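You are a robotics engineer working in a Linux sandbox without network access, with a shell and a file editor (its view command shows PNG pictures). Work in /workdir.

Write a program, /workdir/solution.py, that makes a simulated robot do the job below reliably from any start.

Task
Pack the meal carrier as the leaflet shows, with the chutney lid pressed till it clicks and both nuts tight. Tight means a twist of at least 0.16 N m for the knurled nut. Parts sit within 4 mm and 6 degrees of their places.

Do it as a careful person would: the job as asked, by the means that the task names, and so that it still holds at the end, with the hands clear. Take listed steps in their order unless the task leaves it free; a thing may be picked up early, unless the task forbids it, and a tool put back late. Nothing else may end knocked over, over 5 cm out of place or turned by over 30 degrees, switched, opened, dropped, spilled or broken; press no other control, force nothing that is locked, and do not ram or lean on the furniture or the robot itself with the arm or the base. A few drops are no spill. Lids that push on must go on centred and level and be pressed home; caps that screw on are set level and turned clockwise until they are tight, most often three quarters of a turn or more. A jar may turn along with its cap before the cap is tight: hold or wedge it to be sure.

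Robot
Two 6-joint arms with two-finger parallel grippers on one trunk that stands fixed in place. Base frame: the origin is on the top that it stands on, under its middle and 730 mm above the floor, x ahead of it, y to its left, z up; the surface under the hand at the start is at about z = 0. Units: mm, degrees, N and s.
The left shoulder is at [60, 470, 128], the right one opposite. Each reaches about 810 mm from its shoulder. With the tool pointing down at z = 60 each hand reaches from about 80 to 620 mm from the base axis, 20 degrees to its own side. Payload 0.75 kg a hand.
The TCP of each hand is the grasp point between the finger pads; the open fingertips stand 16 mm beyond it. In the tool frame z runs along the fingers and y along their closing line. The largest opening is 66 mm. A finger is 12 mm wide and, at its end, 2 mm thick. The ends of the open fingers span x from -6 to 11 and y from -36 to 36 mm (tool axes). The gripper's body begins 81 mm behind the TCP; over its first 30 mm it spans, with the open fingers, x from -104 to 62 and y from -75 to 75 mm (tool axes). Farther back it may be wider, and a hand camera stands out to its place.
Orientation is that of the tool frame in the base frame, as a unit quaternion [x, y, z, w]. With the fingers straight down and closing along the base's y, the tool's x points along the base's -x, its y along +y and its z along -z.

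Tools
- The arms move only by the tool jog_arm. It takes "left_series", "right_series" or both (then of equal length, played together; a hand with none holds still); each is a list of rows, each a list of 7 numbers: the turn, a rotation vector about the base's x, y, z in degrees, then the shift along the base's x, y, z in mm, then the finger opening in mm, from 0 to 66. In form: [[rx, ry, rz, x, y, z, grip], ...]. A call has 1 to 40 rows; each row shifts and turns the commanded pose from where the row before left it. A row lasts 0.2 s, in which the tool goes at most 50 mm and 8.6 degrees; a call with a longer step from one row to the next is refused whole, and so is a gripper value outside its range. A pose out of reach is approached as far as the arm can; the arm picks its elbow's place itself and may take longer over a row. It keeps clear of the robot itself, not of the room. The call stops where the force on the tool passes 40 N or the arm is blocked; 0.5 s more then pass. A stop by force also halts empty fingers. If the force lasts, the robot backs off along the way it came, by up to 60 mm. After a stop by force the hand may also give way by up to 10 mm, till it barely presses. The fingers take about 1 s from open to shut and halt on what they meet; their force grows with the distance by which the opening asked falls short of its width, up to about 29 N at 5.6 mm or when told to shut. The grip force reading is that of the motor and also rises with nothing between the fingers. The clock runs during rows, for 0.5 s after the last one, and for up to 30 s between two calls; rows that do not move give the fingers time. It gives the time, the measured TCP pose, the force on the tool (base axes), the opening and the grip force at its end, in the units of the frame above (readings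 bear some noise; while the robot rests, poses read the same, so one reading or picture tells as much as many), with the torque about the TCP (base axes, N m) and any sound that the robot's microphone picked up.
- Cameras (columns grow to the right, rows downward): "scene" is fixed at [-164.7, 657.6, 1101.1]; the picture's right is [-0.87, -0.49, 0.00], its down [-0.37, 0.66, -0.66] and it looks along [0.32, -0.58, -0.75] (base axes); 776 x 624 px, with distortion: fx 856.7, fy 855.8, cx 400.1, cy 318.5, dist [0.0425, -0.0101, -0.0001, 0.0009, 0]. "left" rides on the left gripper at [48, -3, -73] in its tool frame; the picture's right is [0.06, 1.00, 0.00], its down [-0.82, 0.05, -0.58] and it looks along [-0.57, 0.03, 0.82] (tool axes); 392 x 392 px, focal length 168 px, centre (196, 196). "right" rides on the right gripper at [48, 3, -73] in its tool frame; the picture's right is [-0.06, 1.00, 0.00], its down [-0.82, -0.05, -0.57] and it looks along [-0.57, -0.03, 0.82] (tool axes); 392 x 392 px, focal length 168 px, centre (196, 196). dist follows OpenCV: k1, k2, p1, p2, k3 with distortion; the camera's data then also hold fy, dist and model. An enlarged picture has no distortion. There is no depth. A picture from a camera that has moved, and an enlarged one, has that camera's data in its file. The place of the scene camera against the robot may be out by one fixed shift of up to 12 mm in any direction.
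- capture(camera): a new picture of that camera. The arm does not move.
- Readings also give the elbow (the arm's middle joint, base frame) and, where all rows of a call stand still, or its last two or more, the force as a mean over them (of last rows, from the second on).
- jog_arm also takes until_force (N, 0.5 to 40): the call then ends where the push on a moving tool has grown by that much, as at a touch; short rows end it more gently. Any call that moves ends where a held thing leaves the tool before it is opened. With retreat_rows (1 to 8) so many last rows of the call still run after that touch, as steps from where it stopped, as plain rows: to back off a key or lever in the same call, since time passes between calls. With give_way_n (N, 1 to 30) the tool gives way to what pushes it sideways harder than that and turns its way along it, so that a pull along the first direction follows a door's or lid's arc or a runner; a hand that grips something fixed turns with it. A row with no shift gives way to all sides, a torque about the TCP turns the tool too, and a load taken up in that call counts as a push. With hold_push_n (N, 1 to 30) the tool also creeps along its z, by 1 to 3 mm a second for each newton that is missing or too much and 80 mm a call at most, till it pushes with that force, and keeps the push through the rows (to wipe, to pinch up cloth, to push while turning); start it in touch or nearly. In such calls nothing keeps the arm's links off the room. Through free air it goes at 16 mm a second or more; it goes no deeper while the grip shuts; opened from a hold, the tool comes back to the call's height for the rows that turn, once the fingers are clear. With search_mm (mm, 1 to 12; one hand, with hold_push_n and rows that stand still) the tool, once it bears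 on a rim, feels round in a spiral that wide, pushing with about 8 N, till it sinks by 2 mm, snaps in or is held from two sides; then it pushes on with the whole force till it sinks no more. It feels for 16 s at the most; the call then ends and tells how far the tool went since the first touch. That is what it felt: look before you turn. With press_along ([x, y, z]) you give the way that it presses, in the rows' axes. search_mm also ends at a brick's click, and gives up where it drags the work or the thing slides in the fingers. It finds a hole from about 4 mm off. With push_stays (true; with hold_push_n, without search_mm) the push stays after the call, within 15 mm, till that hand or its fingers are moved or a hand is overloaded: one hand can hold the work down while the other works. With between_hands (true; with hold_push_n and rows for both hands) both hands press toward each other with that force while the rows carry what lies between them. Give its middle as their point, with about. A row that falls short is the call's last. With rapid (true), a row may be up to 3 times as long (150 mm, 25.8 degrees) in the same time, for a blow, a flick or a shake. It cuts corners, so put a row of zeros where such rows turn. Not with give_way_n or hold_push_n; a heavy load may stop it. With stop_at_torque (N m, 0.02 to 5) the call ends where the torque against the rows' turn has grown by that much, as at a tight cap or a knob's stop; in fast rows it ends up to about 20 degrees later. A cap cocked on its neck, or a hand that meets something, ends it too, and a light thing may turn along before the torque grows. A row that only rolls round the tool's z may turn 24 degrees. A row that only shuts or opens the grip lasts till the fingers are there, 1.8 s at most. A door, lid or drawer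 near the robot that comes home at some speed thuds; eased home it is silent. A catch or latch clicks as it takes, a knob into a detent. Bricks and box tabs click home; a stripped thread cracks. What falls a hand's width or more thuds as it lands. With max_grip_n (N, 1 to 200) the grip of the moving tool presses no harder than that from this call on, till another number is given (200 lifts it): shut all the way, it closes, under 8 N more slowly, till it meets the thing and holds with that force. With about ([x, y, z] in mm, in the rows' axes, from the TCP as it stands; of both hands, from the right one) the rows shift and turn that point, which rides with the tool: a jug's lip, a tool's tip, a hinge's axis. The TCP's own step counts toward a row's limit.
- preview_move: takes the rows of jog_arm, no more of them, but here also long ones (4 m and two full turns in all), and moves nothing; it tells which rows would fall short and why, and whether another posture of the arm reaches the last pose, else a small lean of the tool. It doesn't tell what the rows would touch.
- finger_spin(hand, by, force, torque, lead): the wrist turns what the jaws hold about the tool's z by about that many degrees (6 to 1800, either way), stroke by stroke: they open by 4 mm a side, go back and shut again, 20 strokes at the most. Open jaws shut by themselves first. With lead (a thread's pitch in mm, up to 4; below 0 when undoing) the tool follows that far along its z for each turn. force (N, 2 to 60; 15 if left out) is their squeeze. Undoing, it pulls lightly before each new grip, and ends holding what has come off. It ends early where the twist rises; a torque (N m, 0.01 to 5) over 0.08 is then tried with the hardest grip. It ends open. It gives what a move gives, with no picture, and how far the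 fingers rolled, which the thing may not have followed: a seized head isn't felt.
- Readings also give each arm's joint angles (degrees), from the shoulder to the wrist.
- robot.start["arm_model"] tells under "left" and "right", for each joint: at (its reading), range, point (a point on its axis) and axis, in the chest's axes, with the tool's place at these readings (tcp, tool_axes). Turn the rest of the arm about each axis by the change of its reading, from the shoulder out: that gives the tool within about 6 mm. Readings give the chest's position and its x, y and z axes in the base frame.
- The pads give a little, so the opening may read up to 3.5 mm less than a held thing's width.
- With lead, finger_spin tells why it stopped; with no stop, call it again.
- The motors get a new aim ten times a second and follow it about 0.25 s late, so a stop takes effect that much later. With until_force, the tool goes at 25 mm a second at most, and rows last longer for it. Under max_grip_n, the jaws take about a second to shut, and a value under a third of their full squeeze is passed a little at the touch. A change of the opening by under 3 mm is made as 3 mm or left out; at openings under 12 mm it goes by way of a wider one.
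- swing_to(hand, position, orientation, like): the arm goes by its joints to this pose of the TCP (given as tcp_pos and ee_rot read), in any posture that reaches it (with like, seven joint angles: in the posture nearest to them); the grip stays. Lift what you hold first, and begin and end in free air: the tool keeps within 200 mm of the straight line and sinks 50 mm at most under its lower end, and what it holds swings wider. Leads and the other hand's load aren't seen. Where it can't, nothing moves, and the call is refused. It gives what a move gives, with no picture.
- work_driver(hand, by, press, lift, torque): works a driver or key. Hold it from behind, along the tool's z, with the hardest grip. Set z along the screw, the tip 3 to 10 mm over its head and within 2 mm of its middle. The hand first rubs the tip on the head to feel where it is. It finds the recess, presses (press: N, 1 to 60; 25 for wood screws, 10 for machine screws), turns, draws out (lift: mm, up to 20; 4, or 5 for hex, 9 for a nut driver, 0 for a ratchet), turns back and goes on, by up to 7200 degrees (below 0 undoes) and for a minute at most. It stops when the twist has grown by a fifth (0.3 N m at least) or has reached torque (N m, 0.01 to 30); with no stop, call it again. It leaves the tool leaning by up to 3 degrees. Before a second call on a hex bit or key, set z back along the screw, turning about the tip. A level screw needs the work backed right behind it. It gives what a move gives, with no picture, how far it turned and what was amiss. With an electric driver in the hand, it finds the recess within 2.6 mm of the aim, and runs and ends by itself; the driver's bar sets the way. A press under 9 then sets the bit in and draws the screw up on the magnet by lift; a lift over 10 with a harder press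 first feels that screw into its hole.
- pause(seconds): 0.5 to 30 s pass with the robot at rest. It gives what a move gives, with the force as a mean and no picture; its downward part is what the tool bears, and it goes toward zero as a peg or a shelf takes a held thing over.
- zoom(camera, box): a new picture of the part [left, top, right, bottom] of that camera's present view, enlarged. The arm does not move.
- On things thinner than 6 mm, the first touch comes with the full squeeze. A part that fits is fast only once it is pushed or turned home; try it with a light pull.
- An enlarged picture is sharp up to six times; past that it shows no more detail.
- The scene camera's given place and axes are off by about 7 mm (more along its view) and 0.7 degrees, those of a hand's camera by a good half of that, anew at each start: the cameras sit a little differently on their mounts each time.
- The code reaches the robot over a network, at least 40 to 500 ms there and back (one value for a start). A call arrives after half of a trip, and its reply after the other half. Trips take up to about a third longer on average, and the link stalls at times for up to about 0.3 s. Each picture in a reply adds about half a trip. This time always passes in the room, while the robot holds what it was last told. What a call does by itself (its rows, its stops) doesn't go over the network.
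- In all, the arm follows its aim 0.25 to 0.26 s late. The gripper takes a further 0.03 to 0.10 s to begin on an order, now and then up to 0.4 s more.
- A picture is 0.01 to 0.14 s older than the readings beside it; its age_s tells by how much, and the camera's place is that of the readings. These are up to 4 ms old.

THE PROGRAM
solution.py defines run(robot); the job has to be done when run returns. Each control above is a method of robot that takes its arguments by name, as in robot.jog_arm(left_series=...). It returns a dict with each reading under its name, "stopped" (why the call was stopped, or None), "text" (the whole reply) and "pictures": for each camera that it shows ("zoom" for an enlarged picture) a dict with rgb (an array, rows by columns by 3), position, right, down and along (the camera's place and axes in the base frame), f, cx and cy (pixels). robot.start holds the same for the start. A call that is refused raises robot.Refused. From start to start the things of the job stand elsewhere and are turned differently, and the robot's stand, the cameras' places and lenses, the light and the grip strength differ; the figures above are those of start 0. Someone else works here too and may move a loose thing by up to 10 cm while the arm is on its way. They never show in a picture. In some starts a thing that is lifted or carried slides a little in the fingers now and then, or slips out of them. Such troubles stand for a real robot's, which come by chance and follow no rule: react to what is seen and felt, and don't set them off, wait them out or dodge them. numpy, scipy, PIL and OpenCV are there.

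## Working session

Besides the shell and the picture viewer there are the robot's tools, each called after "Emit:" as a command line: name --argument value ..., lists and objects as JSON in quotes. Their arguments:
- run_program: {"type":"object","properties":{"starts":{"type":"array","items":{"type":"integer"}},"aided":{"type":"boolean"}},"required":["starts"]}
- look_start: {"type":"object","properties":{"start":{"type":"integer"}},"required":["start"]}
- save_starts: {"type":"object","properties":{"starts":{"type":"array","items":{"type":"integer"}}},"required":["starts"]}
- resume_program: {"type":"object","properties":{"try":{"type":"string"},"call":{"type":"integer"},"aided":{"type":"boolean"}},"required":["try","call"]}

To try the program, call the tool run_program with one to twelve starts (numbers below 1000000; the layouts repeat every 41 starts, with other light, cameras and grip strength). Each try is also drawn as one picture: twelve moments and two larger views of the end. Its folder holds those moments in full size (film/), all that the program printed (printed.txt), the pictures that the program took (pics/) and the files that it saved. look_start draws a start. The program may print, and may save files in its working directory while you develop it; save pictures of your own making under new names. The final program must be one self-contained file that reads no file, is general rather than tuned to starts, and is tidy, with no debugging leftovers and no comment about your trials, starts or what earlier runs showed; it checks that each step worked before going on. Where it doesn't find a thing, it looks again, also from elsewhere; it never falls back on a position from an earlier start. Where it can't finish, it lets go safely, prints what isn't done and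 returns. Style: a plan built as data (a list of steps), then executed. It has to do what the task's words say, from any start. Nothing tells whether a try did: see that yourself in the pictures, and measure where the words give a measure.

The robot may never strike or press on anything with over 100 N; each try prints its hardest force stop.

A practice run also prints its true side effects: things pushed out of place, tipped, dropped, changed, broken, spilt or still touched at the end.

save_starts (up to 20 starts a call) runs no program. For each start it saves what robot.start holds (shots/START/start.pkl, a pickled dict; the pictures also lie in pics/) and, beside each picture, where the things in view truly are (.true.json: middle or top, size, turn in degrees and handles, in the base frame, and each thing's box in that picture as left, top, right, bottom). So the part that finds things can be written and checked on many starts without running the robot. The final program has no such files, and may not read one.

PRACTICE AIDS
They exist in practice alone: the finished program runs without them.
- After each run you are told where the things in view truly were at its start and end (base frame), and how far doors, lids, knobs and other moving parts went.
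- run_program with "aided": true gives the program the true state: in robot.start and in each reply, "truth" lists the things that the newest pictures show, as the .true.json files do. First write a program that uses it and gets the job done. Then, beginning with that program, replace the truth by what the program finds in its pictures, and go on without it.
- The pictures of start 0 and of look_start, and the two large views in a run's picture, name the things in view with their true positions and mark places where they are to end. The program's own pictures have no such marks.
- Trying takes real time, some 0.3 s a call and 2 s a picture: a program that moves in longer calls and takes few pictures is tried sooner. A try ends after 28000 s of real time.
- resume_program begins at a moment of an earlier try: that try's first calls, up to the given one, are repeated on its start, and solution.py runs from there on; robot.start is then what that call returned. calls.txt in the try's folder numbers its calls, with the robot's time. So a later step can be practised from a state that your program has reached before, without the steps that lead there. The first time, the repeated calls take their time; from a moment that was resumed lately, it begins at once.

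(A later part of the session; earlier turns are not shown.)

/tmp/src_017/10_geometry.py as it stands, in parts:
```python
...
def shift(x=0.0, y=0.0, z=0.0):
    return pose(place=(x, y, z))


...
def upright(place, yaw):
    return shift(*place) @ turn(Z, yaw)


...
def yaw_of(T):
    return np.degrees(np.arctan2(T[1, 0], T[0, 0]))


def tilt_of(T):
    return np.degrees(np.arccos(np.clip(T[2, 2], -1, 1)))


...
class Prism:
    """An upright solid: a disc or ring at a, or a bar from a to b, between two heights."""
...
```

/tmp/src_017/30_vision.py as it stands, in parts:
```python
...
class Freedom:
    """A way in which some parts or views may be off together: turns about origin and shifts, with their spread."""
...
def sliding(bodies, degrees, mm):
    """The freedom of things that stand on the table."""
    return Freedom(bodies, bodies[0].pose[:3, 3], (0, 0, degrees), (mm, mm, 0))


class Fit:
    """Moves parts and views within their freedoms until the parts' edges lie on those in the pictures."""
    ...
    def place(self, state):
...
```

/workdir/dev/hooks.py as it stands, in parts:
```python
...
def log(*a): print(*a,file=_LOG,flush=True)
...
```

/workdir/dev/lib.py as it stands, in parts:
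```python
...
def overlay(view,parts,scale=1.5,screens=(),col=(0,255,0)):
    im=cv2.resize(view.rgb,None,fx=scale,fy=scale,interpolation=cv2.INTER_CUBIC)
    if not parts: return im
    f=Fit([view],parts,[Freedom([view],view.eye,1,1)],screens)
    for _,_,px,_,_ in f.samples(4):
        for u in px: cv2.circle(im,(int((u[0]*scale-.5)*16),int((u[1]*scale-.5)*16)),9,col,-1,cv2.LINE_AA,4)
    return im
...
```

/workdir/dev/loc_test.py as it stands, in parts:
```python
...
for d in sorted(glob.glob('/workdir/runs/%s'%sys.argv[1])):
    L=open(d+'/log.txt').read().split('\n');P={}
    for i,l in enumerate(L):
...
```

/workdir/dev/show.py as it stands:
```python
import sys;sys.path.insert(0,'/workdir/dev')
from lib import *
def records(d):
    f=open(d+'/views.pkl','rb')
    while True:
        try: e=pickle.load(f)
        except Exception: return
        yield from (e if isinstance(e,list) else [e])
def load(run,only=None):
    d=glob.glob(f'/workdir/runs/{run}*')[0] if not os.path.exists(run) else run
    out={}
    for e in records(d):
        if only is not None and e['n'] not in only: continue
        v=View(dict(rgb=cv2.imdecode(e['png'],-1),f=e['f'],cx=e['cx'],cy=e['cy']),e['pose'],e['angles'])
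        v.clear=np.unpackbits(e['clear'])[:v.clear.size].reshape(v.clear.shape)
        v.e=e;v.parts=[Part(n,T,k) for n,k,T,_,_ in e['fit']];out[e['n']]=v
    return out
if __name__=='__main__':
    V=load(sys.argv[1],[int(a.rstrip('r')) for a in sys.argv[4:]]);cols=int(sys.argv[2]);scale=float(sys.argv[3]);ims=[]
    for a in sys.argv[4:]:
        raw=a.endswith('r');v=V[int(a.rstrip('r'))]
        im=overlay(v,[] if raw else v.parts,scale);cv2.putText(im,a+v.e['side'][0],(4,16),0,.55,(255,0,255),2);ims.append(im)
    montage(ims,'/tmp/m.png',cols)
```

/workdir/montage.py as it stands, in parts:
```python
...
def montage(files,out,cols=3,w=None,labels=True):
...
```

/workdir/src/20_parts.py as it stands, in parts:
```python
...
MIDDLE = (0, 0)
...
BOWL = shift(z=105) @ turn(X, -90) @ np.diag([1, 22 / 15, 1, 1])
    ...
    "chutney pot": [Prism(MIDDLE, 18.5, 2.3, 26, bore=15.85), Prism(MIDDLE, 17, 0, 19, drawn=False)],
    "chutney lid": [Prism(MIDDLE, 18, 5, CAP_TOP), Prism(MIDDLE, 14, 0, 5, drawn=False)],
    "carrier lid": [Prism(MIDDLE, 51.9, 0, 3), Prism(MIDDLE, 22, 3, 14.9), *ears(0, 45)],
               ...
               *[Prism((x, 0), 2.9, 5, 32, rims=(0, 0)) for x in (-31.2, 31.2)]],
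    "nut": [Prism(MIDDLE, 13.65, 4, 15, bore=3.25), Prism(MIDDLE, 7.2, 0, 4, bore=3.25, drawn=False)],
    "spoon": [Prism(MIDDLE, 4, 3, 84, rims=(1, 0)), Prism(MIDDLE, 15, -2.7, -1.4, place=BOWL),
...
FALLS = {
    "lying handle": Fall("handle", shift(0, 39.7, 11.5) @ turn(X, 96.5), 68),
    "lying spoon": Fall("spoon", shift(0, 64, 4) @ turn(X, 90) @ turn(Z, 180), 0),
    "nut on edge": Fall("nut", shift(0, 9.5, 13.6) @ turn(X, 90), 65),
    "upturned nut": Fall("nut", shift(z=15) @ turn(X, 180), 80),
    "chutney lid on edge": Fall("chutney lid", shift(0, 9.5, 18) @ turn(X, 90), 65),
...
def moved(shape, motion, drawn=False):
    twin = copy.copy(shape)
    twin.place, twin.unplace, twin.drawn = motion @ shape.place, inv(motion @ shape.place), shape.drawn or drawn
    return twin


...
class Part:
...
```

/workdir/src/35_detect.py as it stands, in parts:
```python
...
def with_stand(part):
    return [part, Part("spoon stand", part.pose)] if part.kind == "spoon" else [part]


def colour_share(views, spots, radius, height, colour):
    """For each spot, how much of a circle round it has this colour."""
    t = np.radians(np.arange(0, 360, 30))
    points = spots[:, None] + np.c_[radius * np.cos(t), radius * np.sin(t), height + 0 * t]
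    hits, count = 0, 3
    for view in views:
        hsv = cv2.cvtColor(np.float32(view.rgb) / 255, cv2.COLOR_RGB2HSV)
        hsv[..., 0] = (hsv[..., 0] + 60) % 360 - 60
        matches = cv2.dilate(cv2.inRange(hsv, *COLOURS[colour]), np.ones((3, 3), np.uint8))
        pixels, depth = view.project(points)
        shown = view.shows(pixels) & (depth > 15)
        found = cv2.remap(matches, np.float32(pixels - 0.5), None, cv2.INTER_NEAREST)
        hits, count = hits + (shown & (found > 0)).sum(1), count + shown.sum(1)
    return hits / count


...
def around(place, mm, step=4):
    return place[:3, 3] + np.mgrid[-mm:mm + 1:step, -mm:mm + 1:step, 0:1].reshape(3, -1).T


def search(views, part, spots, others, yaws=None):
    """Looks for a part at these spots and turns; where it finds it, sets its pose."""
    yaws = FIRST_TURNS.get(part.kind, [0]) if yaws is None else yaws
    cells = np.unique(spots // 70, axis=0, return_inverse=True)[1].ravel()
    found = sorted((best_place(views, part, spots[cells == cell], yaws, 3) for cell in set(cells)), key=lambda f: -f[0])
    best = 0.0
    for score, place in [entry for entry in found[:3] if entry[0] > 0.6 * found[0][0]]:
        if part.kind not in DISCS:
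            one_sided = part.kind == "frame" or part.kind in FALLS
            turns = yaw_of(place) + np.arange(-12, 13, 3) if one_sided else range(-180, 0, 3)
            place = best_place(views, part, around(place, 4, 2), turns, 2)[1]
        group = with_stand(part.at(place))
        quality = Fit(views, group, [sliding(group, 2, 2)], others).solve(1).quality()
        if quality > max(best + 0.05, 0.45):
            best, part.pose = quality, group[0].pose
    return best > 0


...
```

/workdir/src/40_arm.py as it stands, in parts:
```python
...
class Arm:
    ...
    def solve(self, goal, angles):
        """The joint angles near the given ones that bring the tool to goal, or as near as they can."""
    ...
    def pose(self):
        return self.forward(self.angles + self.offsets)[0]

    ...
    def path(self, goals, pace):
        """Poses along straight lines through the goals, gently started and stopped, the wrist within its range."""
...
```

```bash
cd /workdir && rm -rf /tmp/src_018 && cp -r src /tmp/src_018 && python - <<'E'
import re
def sub(f,a,b,n=1):
    s=open(f).read();assert s.count(a)>=1,(f,a);assert n==0 or s.count(a)==n,(f,a,s.count(a));open(f,'w').write(s.replace(a,b))
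sub('src/20_parts.py','Prism(MIDDLE, 14, 0, 5, drawn=False)','Prism(MIDDLE, 13.8, 0, 5, rims=(1, 0), drawn=False)')
sub('src/20_parts.py','Prism(MIDDLE, 7.2, 0, 4, bore=3.25, drawn=False)','Prism(MIDDLE, 8, 0, 4, bore=3.25, rims=(1, 0), drawn=False)')
# detect
sub('src/35_detect.py','''        quality = Fit(views, group, [sliding(group, 2, 2)], others).solve(1).quality()
''','''        freedom = askew(group) if part.kind in FALLS else sliding(group, 2, 2)
        quality = Fit(views, group, [freedom], others).solve(1).quality()
''')
sub('src/35_detect.py','''def colour_share(''','''def askew(parts):
    """The freedom of things that may have come to rest on the rim of a tray."""
    return Freedom(parts, parts[0].pose[:3, 3], (4, 4, 2), (2, 2, 4))


def colour_share(''')
s=open('src/35_detect.py').read().rstrip('\n')+'''


def evidence(views, part, place, others):
    """Fits a part that is near a place to two close views; above 0, and the higher, the more of its edges they show."""
    if not search(views[:1], part, around(place, 44), others):
        return 0
    views, group = [views[0], copy.copy(views[1])], with_stand(part)
    fit = Fit(views, group, [askew(group), Freedom(views[1:], place[:3, 3], 0, 1)], others).solve()
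    if tilt_of(part.pose) < 2.5:
        part.pose = upright(part.pose[:3, 3], yaw_of(part.pose))
    return (fit.quality() > 0.55) * (fit.quality() - 0.4) * sum(fit.count.values())


'''
open('src/35_detect.py','w').write(s)
E
cat > /tmp/ev.py <<'E'
import sys;sys.path.insert(0,'/workdir/dev')
from show import *
import time
cases=[('018_start16',(233,237),'chutney lid','up',(283,163)),('018_start16',(237,239),'chutney lid','up',(283,163)),('018_start16',(209,213),'chutney lid','ok',(234,94)),
('018_start3',(495,499),'second nut','up',(266,-297)),('018_start3',(499,495),'second nut','up',(266,-297)),('018_start3',(474,476),'second nut','ok',(242,-226)),
('018_start13',(350,346),'first nut','tilted',(241,-104)),('018_start13',(355,358),'first nut','tilted',(241,-104)),
('018_start6',(648,655),'spoon','lying',(459,140)),('018_start6',(659,651),'spoon','lying',(459,140)),('018_start6',(664,659),'spoon','lying',(459,140)),('018_start6',(668,671),'spoon','none',(150,-21)),
('018_start0',(572,575),'spoon','lying',(405,66)),('018_start0',(556,559),'spoon','ok',(421,102)),('018_start0',(590,594),'spoon','none',(164,281))]
ims=[]
for run,ns,name,what,xy in cases:
    V=load(run,ns);views=[V[n] for n in ns]
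    for v in views: v.pose=v.e['first']
    others=[p for p in views[0].parts if p.name not in(name,'spoon stand')]
    up=Part(name).upright_kind;out=[];best=None
    for kind in [up]+[k for k,f in FALLS.items() if f.kind==up]:
        p=Part(name,kind=kind);t=time.time();e=evidence(views,p,shift(*xy,4),others)
        out.append('%s %.0f %s'%(kind,e,('%s tilt %.0f'%(p.pose[:3,3].round(),tilt_of(p.pose))) if p.pose is not None else ''))
        if p.pose is not None and (best is None or e>best[0]): best=(e,p)
    print(run,ns,what,'|',' | '.join(out),flush=True)
    if name=='spoon' and best: ims+=[overlay(v,[best[1]],1) for v in views]
montage(ims,'/tmp/m.png',4)
E
python /tmp/ev.py
```

```text
018_start16 (233, 237) up | chutney lid 162 [282. 163.  -1.] tilt 0 | chutney lid on edge 0  | upturned chutney lid 257 [282. 163.   4.] tilt 0
018_start16 (237, 239) up | chutney lid 278 [284. 163.   1.] tilt 0 | chutney lid on edge 0  | upturned chutney lid 424 [284. 163.   6.] tilt 0
018_start16 (209, 213) ok | chutney lid 232 [234.  94.   5.] tilt 0 | chutney lid on edge 0 [231.  49.   7.] tilt 14 | upturned chutney lid 191 [234.  94.  10.] tilt 0
018_start3 (495, 499) up | nut 125 [ 266. -298.    1.] tilt 0 | nut on edge 0  | upturned nut 206 [ 266. -298.    5.] tilt 0
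018_start3 (499, 495) up | nut 127 [ 267. -297.    1.] tilt 0 | nut on edge 0  | upturned nut 205 [ 267. -297.    5.] tilt 0
018_start3 (474, 476) ok | nut 161 [ 242. -227.    4.] tilt 0 | nut on edge 34 [ 284. -184.    9.] tilt 8 | upturned nut 143 [ 241. -227.    8.] tilt 4
018_start13 (350, 346) tilted | nut 104 [ 241. -101.    0.] tilt 11 | nut on edge 0 [261. -67.   1.] tilt 3 | upturned nut 179 [ 241. -102.    4.] tilt 12
018_start13 (355, 358) tilted | nut 99 [ 242. -101.    0.] tilt 8 | nut on edge 24 [255. -70.   2.] tilt 8 | upturned nut 173 [ 241. -101.    4.] tilt 12
018_start6 (648, 655) lying | spoon 0  | lying spoon 58 [459. 141.   7.] tilt 9
018_start6 (659, 651) lying | spoon 0  | lying spoon 0 [454. 136.   5.] tilt 7
018_start6 (664, 659) lying | spoon 0 [426. 111.   3.] tilt 0 | lying spoon 67 [456. 140.   9.] tilt 20
018_start6 (668, 671) none | spoon 0 [152. -19.   3.] tilt 0 | lying spoon 0 [176.   4.   4.] tilt 0
018_start0 (572, 575) lying | spoon 0 [421. 103.   6.] tilt 0 | lying spoon 72 [405.  65.   3.] tilt 11
018_start0 (556, 559) ok | spoon 140 [421. 103.   5.] tilt 0 | lying spoon 0 
018_start0 (590, 594) none | spoon 0  | lying spoon 22 [165. 281.   6.] tilt 0
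```

View /tmp/m.png

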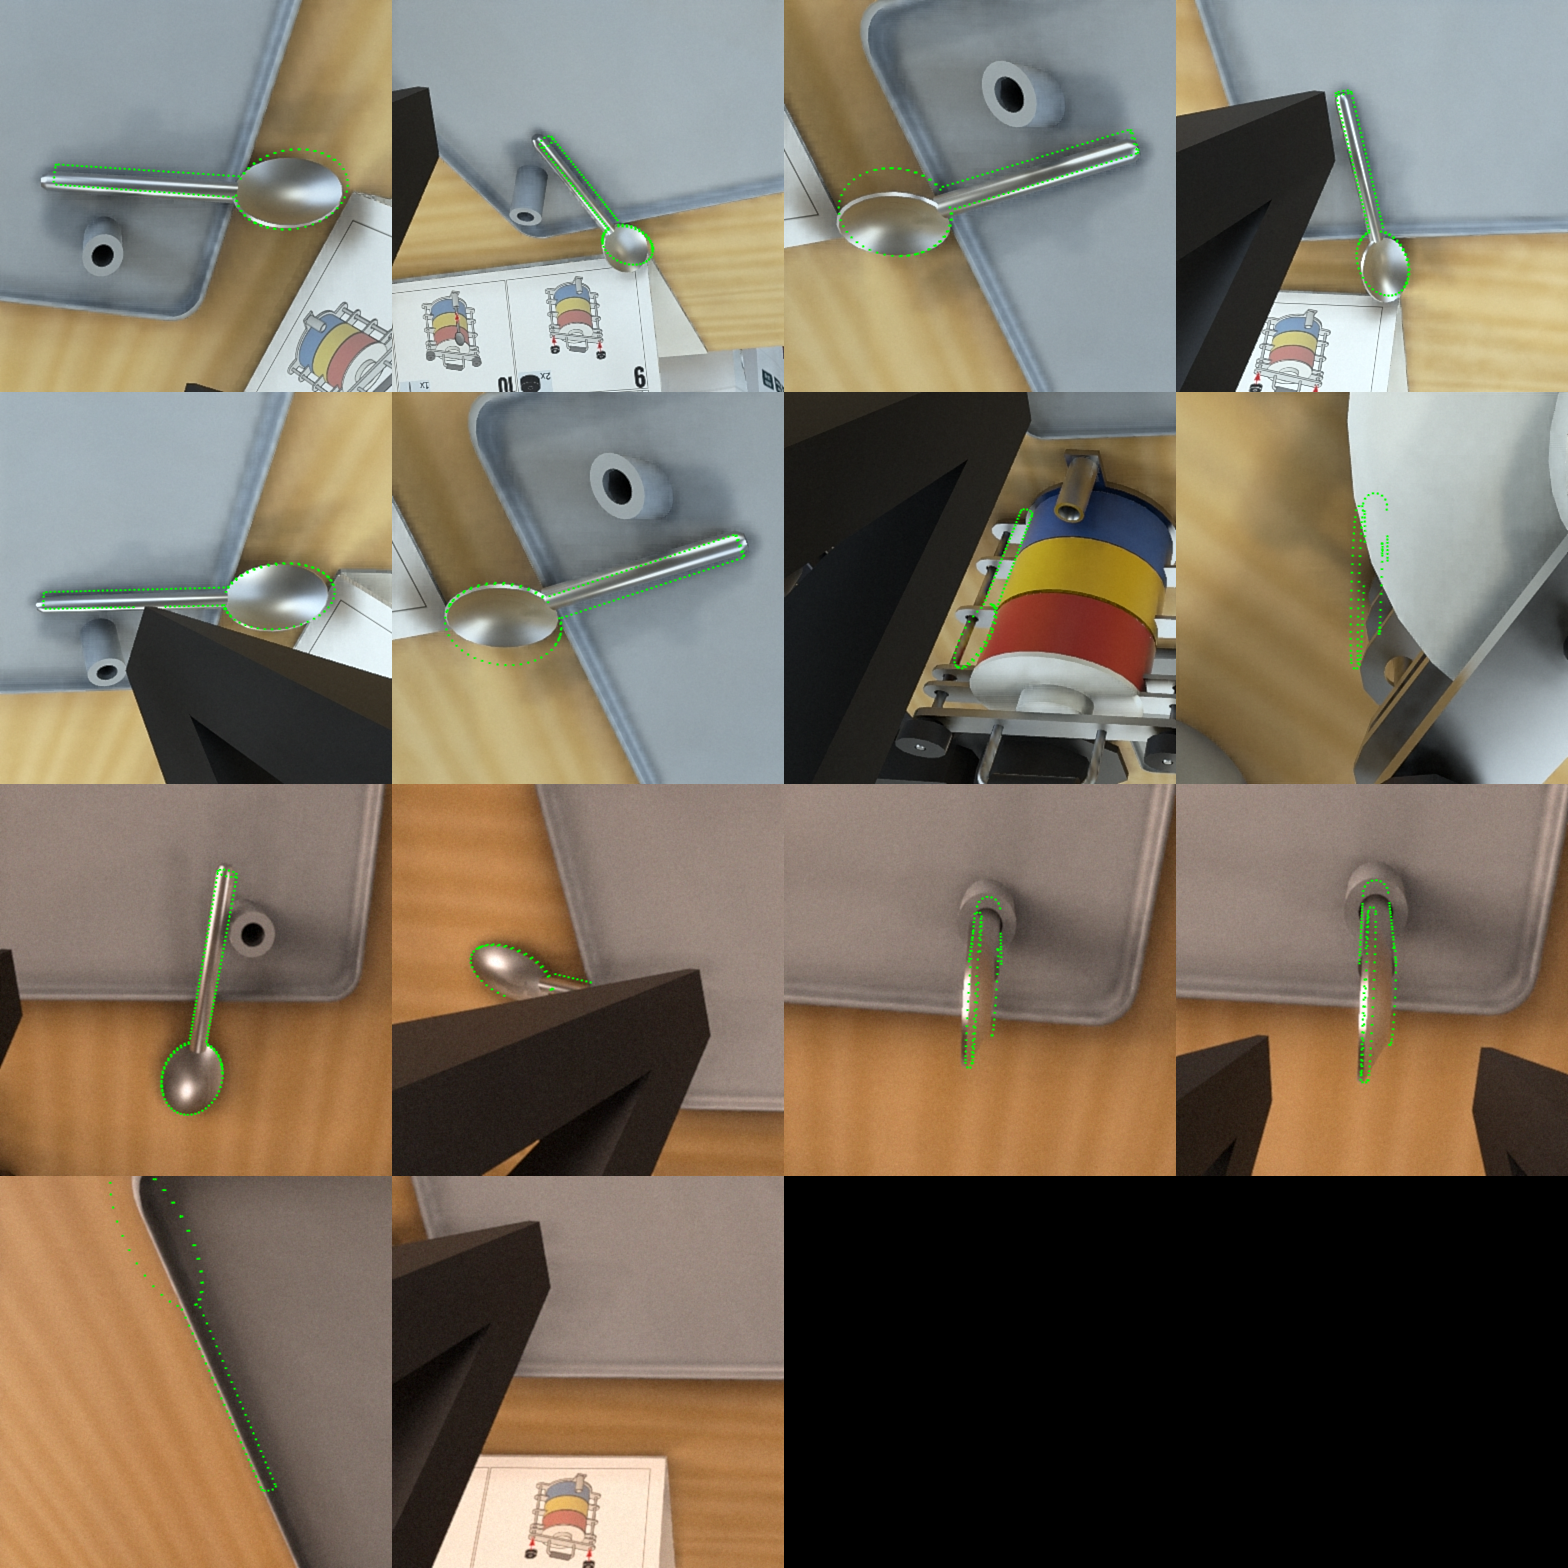

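```bash
cd /workdir && cat > /tmp/sp.py <<'E'
import sys;sys.path.insert(0,'/workdir/dev')
from show import *
for run,ns,T in (('018_start6',(648,651,655,659,664),upright((459,140,10),96)),('018_start0',(572,575),upright((405,65,8),-7))):
  V=load(run,ns);ims=[]
  for r in (3,3.25,3.5,3.75,4):
    views=list(V.values())
    for v in views: v.pose=v.e['first']
    sh=[Prism(MIDDLE,r,2,84,rims=(1,0)),Prism(MIDDLE,15,-2.7,-1.4,place=BOWL)]
    p=Part('spoon',T,'lying spoon');p.shapes=[moved(s,FALLS['lying spoon'].pose) for s in sh]
    fr=[Freedom([p],T[:3,3],(10,10,2),(3,3,4))]+[Freedom([v],T[:3,3],0,1.5) for v in views[1:]]
    f=Fit(views,[p],fr).solve(4);f=Fit(views,[p],fr).solve(4)
    print(run,r,round(f.quality(),2),np.round(list(f.support.values()),2),p.pose[:3,3],np.degrees(p.pose[2,:2]))
    if r==3.5: montage([overlay(v,[p],1.3) for v in views],'/tmp/m%s.png'%run[-1],3)
E
python /tmp/sp.py
```

```text
018_start6 3 0.64 [0.57 0.73 0.82 0.48 0.64] [457.04 136.66  10.35] [-36.7   -3.82]
018_start6 3.25 0.66 [0.56 0.66 0.73 0.57 0.81] [458.22 136.01   6.24] [-23.22  -5.81]
018_start6 3.5 0.65 [0.57 0.66 0.67 0.56 0.82] [458.8  135.48   5.17] [-25.7   -5.35]
018_start6 3.75 0.7 [0.69 0.8  0.5  0.63 0.86] [459.03 136.45   6.46] [-37.63  -4.14]
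018_start6 4 0.61 [0.62 0.57 0.66 0.56 0.65] [456.64 139.31   9.14] [-27.54  -7.07]
018_start0 3 0.66 [0.7  0.57] [404.57  66.08   5.34] [-3.54 11.55]
018_start0 3.25 0.69 [0.74 0.56] [404.61  66.81   7.96] [-3.77 12.57]
018_start0 3.5 0.64 [0.68 0.54] [405.04  66.23   5.83] [-2.56 11.63]
018_start0 3.75 0.66 [0.7  0.54] [405.11  65.97   5.19] [-2.48 11.54]
018_start0 4 0.63 [0.66 0.57] [405.2   65.75   4.44] [-2.65 11.27]
```

View /tmp/m6.png

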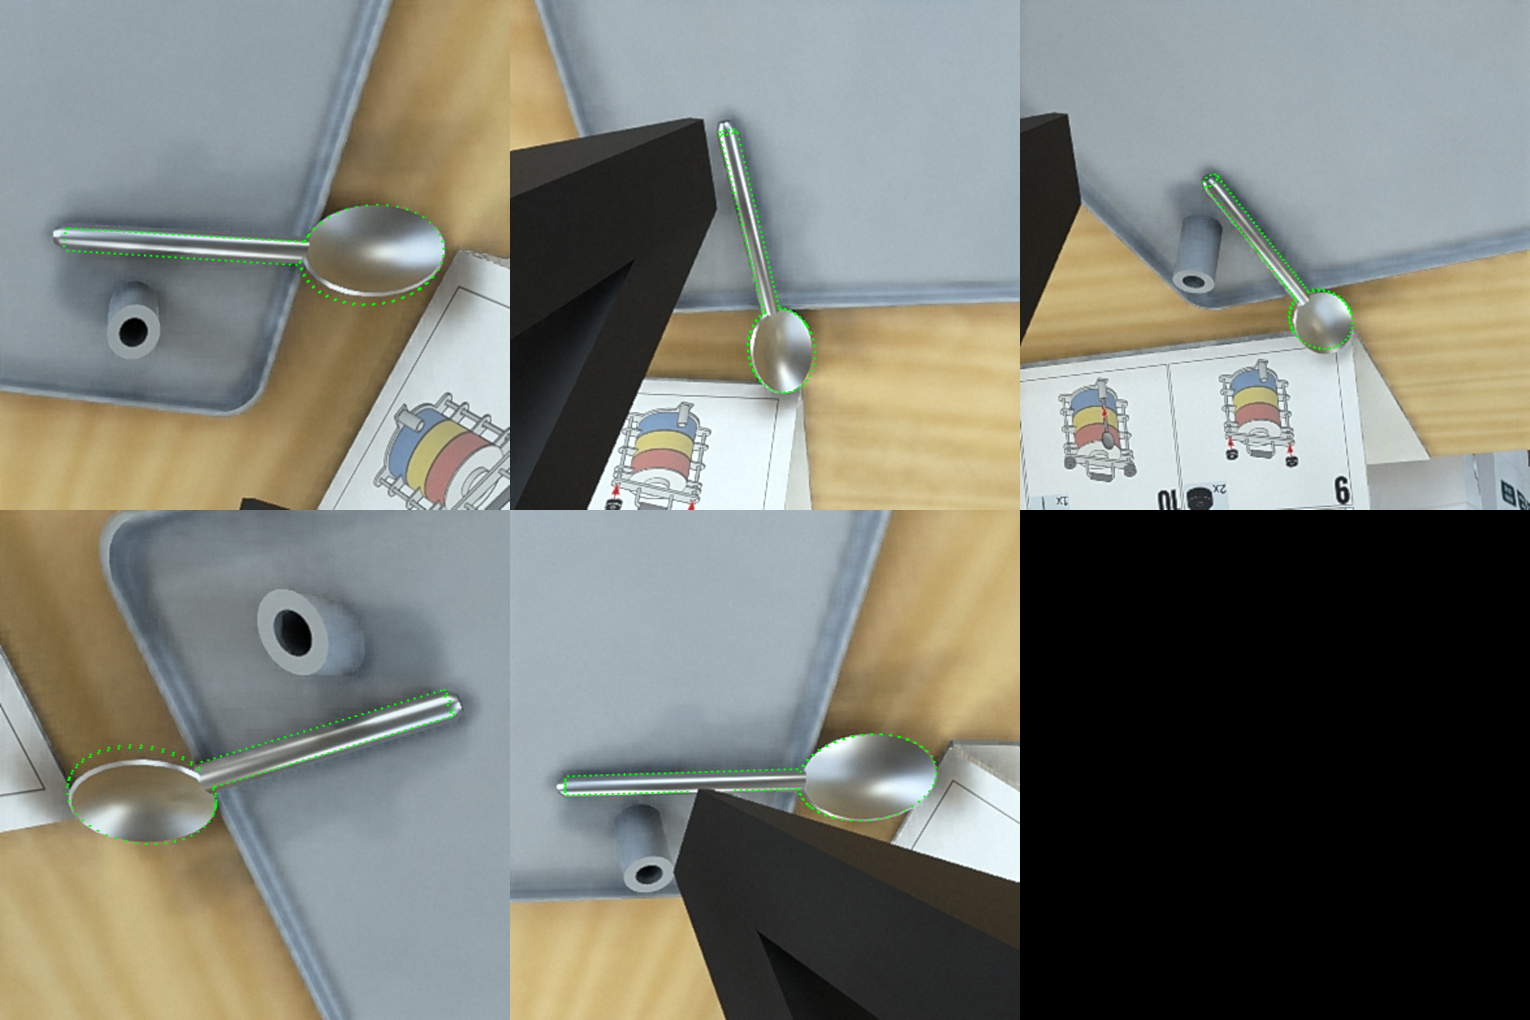

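```bash
cd /workdir && cat > /tmp/sp2.py <<'E'
import sys;sys.path.insert(0,'/workdir/dev')
from show import *
import re
R=(3,3.25,3.5,3.75,4,4.25);Q=[]
for d in sorted(glob.glob('runs/017*'))+sorted(glob.glob('runs/018_start1[45789]')):
    L=open(d+'/log.txt').read()
    if 'STEP 15' not in L: continue
    L=L[L.index('STEP 15'):].split('\n');ns=[]
    for i,l in enumerate(L):
        if l.startswith('watch spoon'): ns.append([int(re.search(r'#(\d+)',L[i-k]).group(1)) for k in (2,1)])
    for pair in (ns[0],ns[-1]):
      V=load(d,pair);v=V[pair[0]] if pair is ns[0] else V[pair[1]]
      T=[p for p in v.parts if p.name=='spoon'][0].pose;others=[p for p in v.parts if p.name!='spoon'];q=[]
      for r in R:
        p=Part('spoon',T);p.shapes=[Prism(MIDDLE,r,3,84,rims=(0,0))]
        f=Fit([v],[p],[Freedom([p],T[:3,3]+50*Z,(.5,.5,0),(.7,.7,0))],others).solve(2);q.append(f.quality())
      Q.append(q);print(d,pair,np.round(q,2),sum(f.count.values()),flush=True)
print(R,np.mean(Q[::2],0),np.mean(Q[1::2],0))
E
python /tmp/sp2.py | tail -14
```

```text
runs/017_start7 [771, 772] [0.57 0.65 0.6  0.67 0.78 0.61] 40
runs/017_start8 [810, 811] [0.66 0.6  0.89 0.89 0.87 0.88] 39
runs/017_start8 [844, 845] [0.64 0.63 0.64 0.83 0.86 0.75] 40
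runs/018_start14 [618, 619] [0.51 0.79 0.84 0.82 0.82 0.8 ] 38
runs/018_start14 [639, 640] [0.51 0.58 0.61 0.71 0.79 0.7 ] 43
runs/018_start15 [616, 617] [0.74 0.66 0.82 0.91 0.91 0.91] 40
runs/018_start15 [635, 636] [0.61 0.57 0.48 0.82 0.82 0.77] 41
runs/018_start17 [606, 607] [0.46 0.74 0.89 0.87 0.89 0.86] 39
runs/018_start17 [626, 627] [0.56 0.6  0.64 0.86 0.81 0.76] 42
runs/018_start18 [602, 603] [0.55 0.52 0.83 0.89 0.89 0.89] 39
runs/018_start18 [622, 623] [0.57 0.54 0.6  0.79 0.81 0.78] 41
runs/018_start19 [574, 575] [0.75 0.86 0.9  0.9  0.9  0.88] 41
runs/018_start19 [598, 599] [0.67 0.63 0.56 0.85 0.83 0.78] 42
(3, 3.25, 3.5, 3.75, 4, 4.25) [0.63 0.7  0.85 0.88 0.86 0.85] [0.58 0.58 0.58 0.8  0.82 0.75]
```

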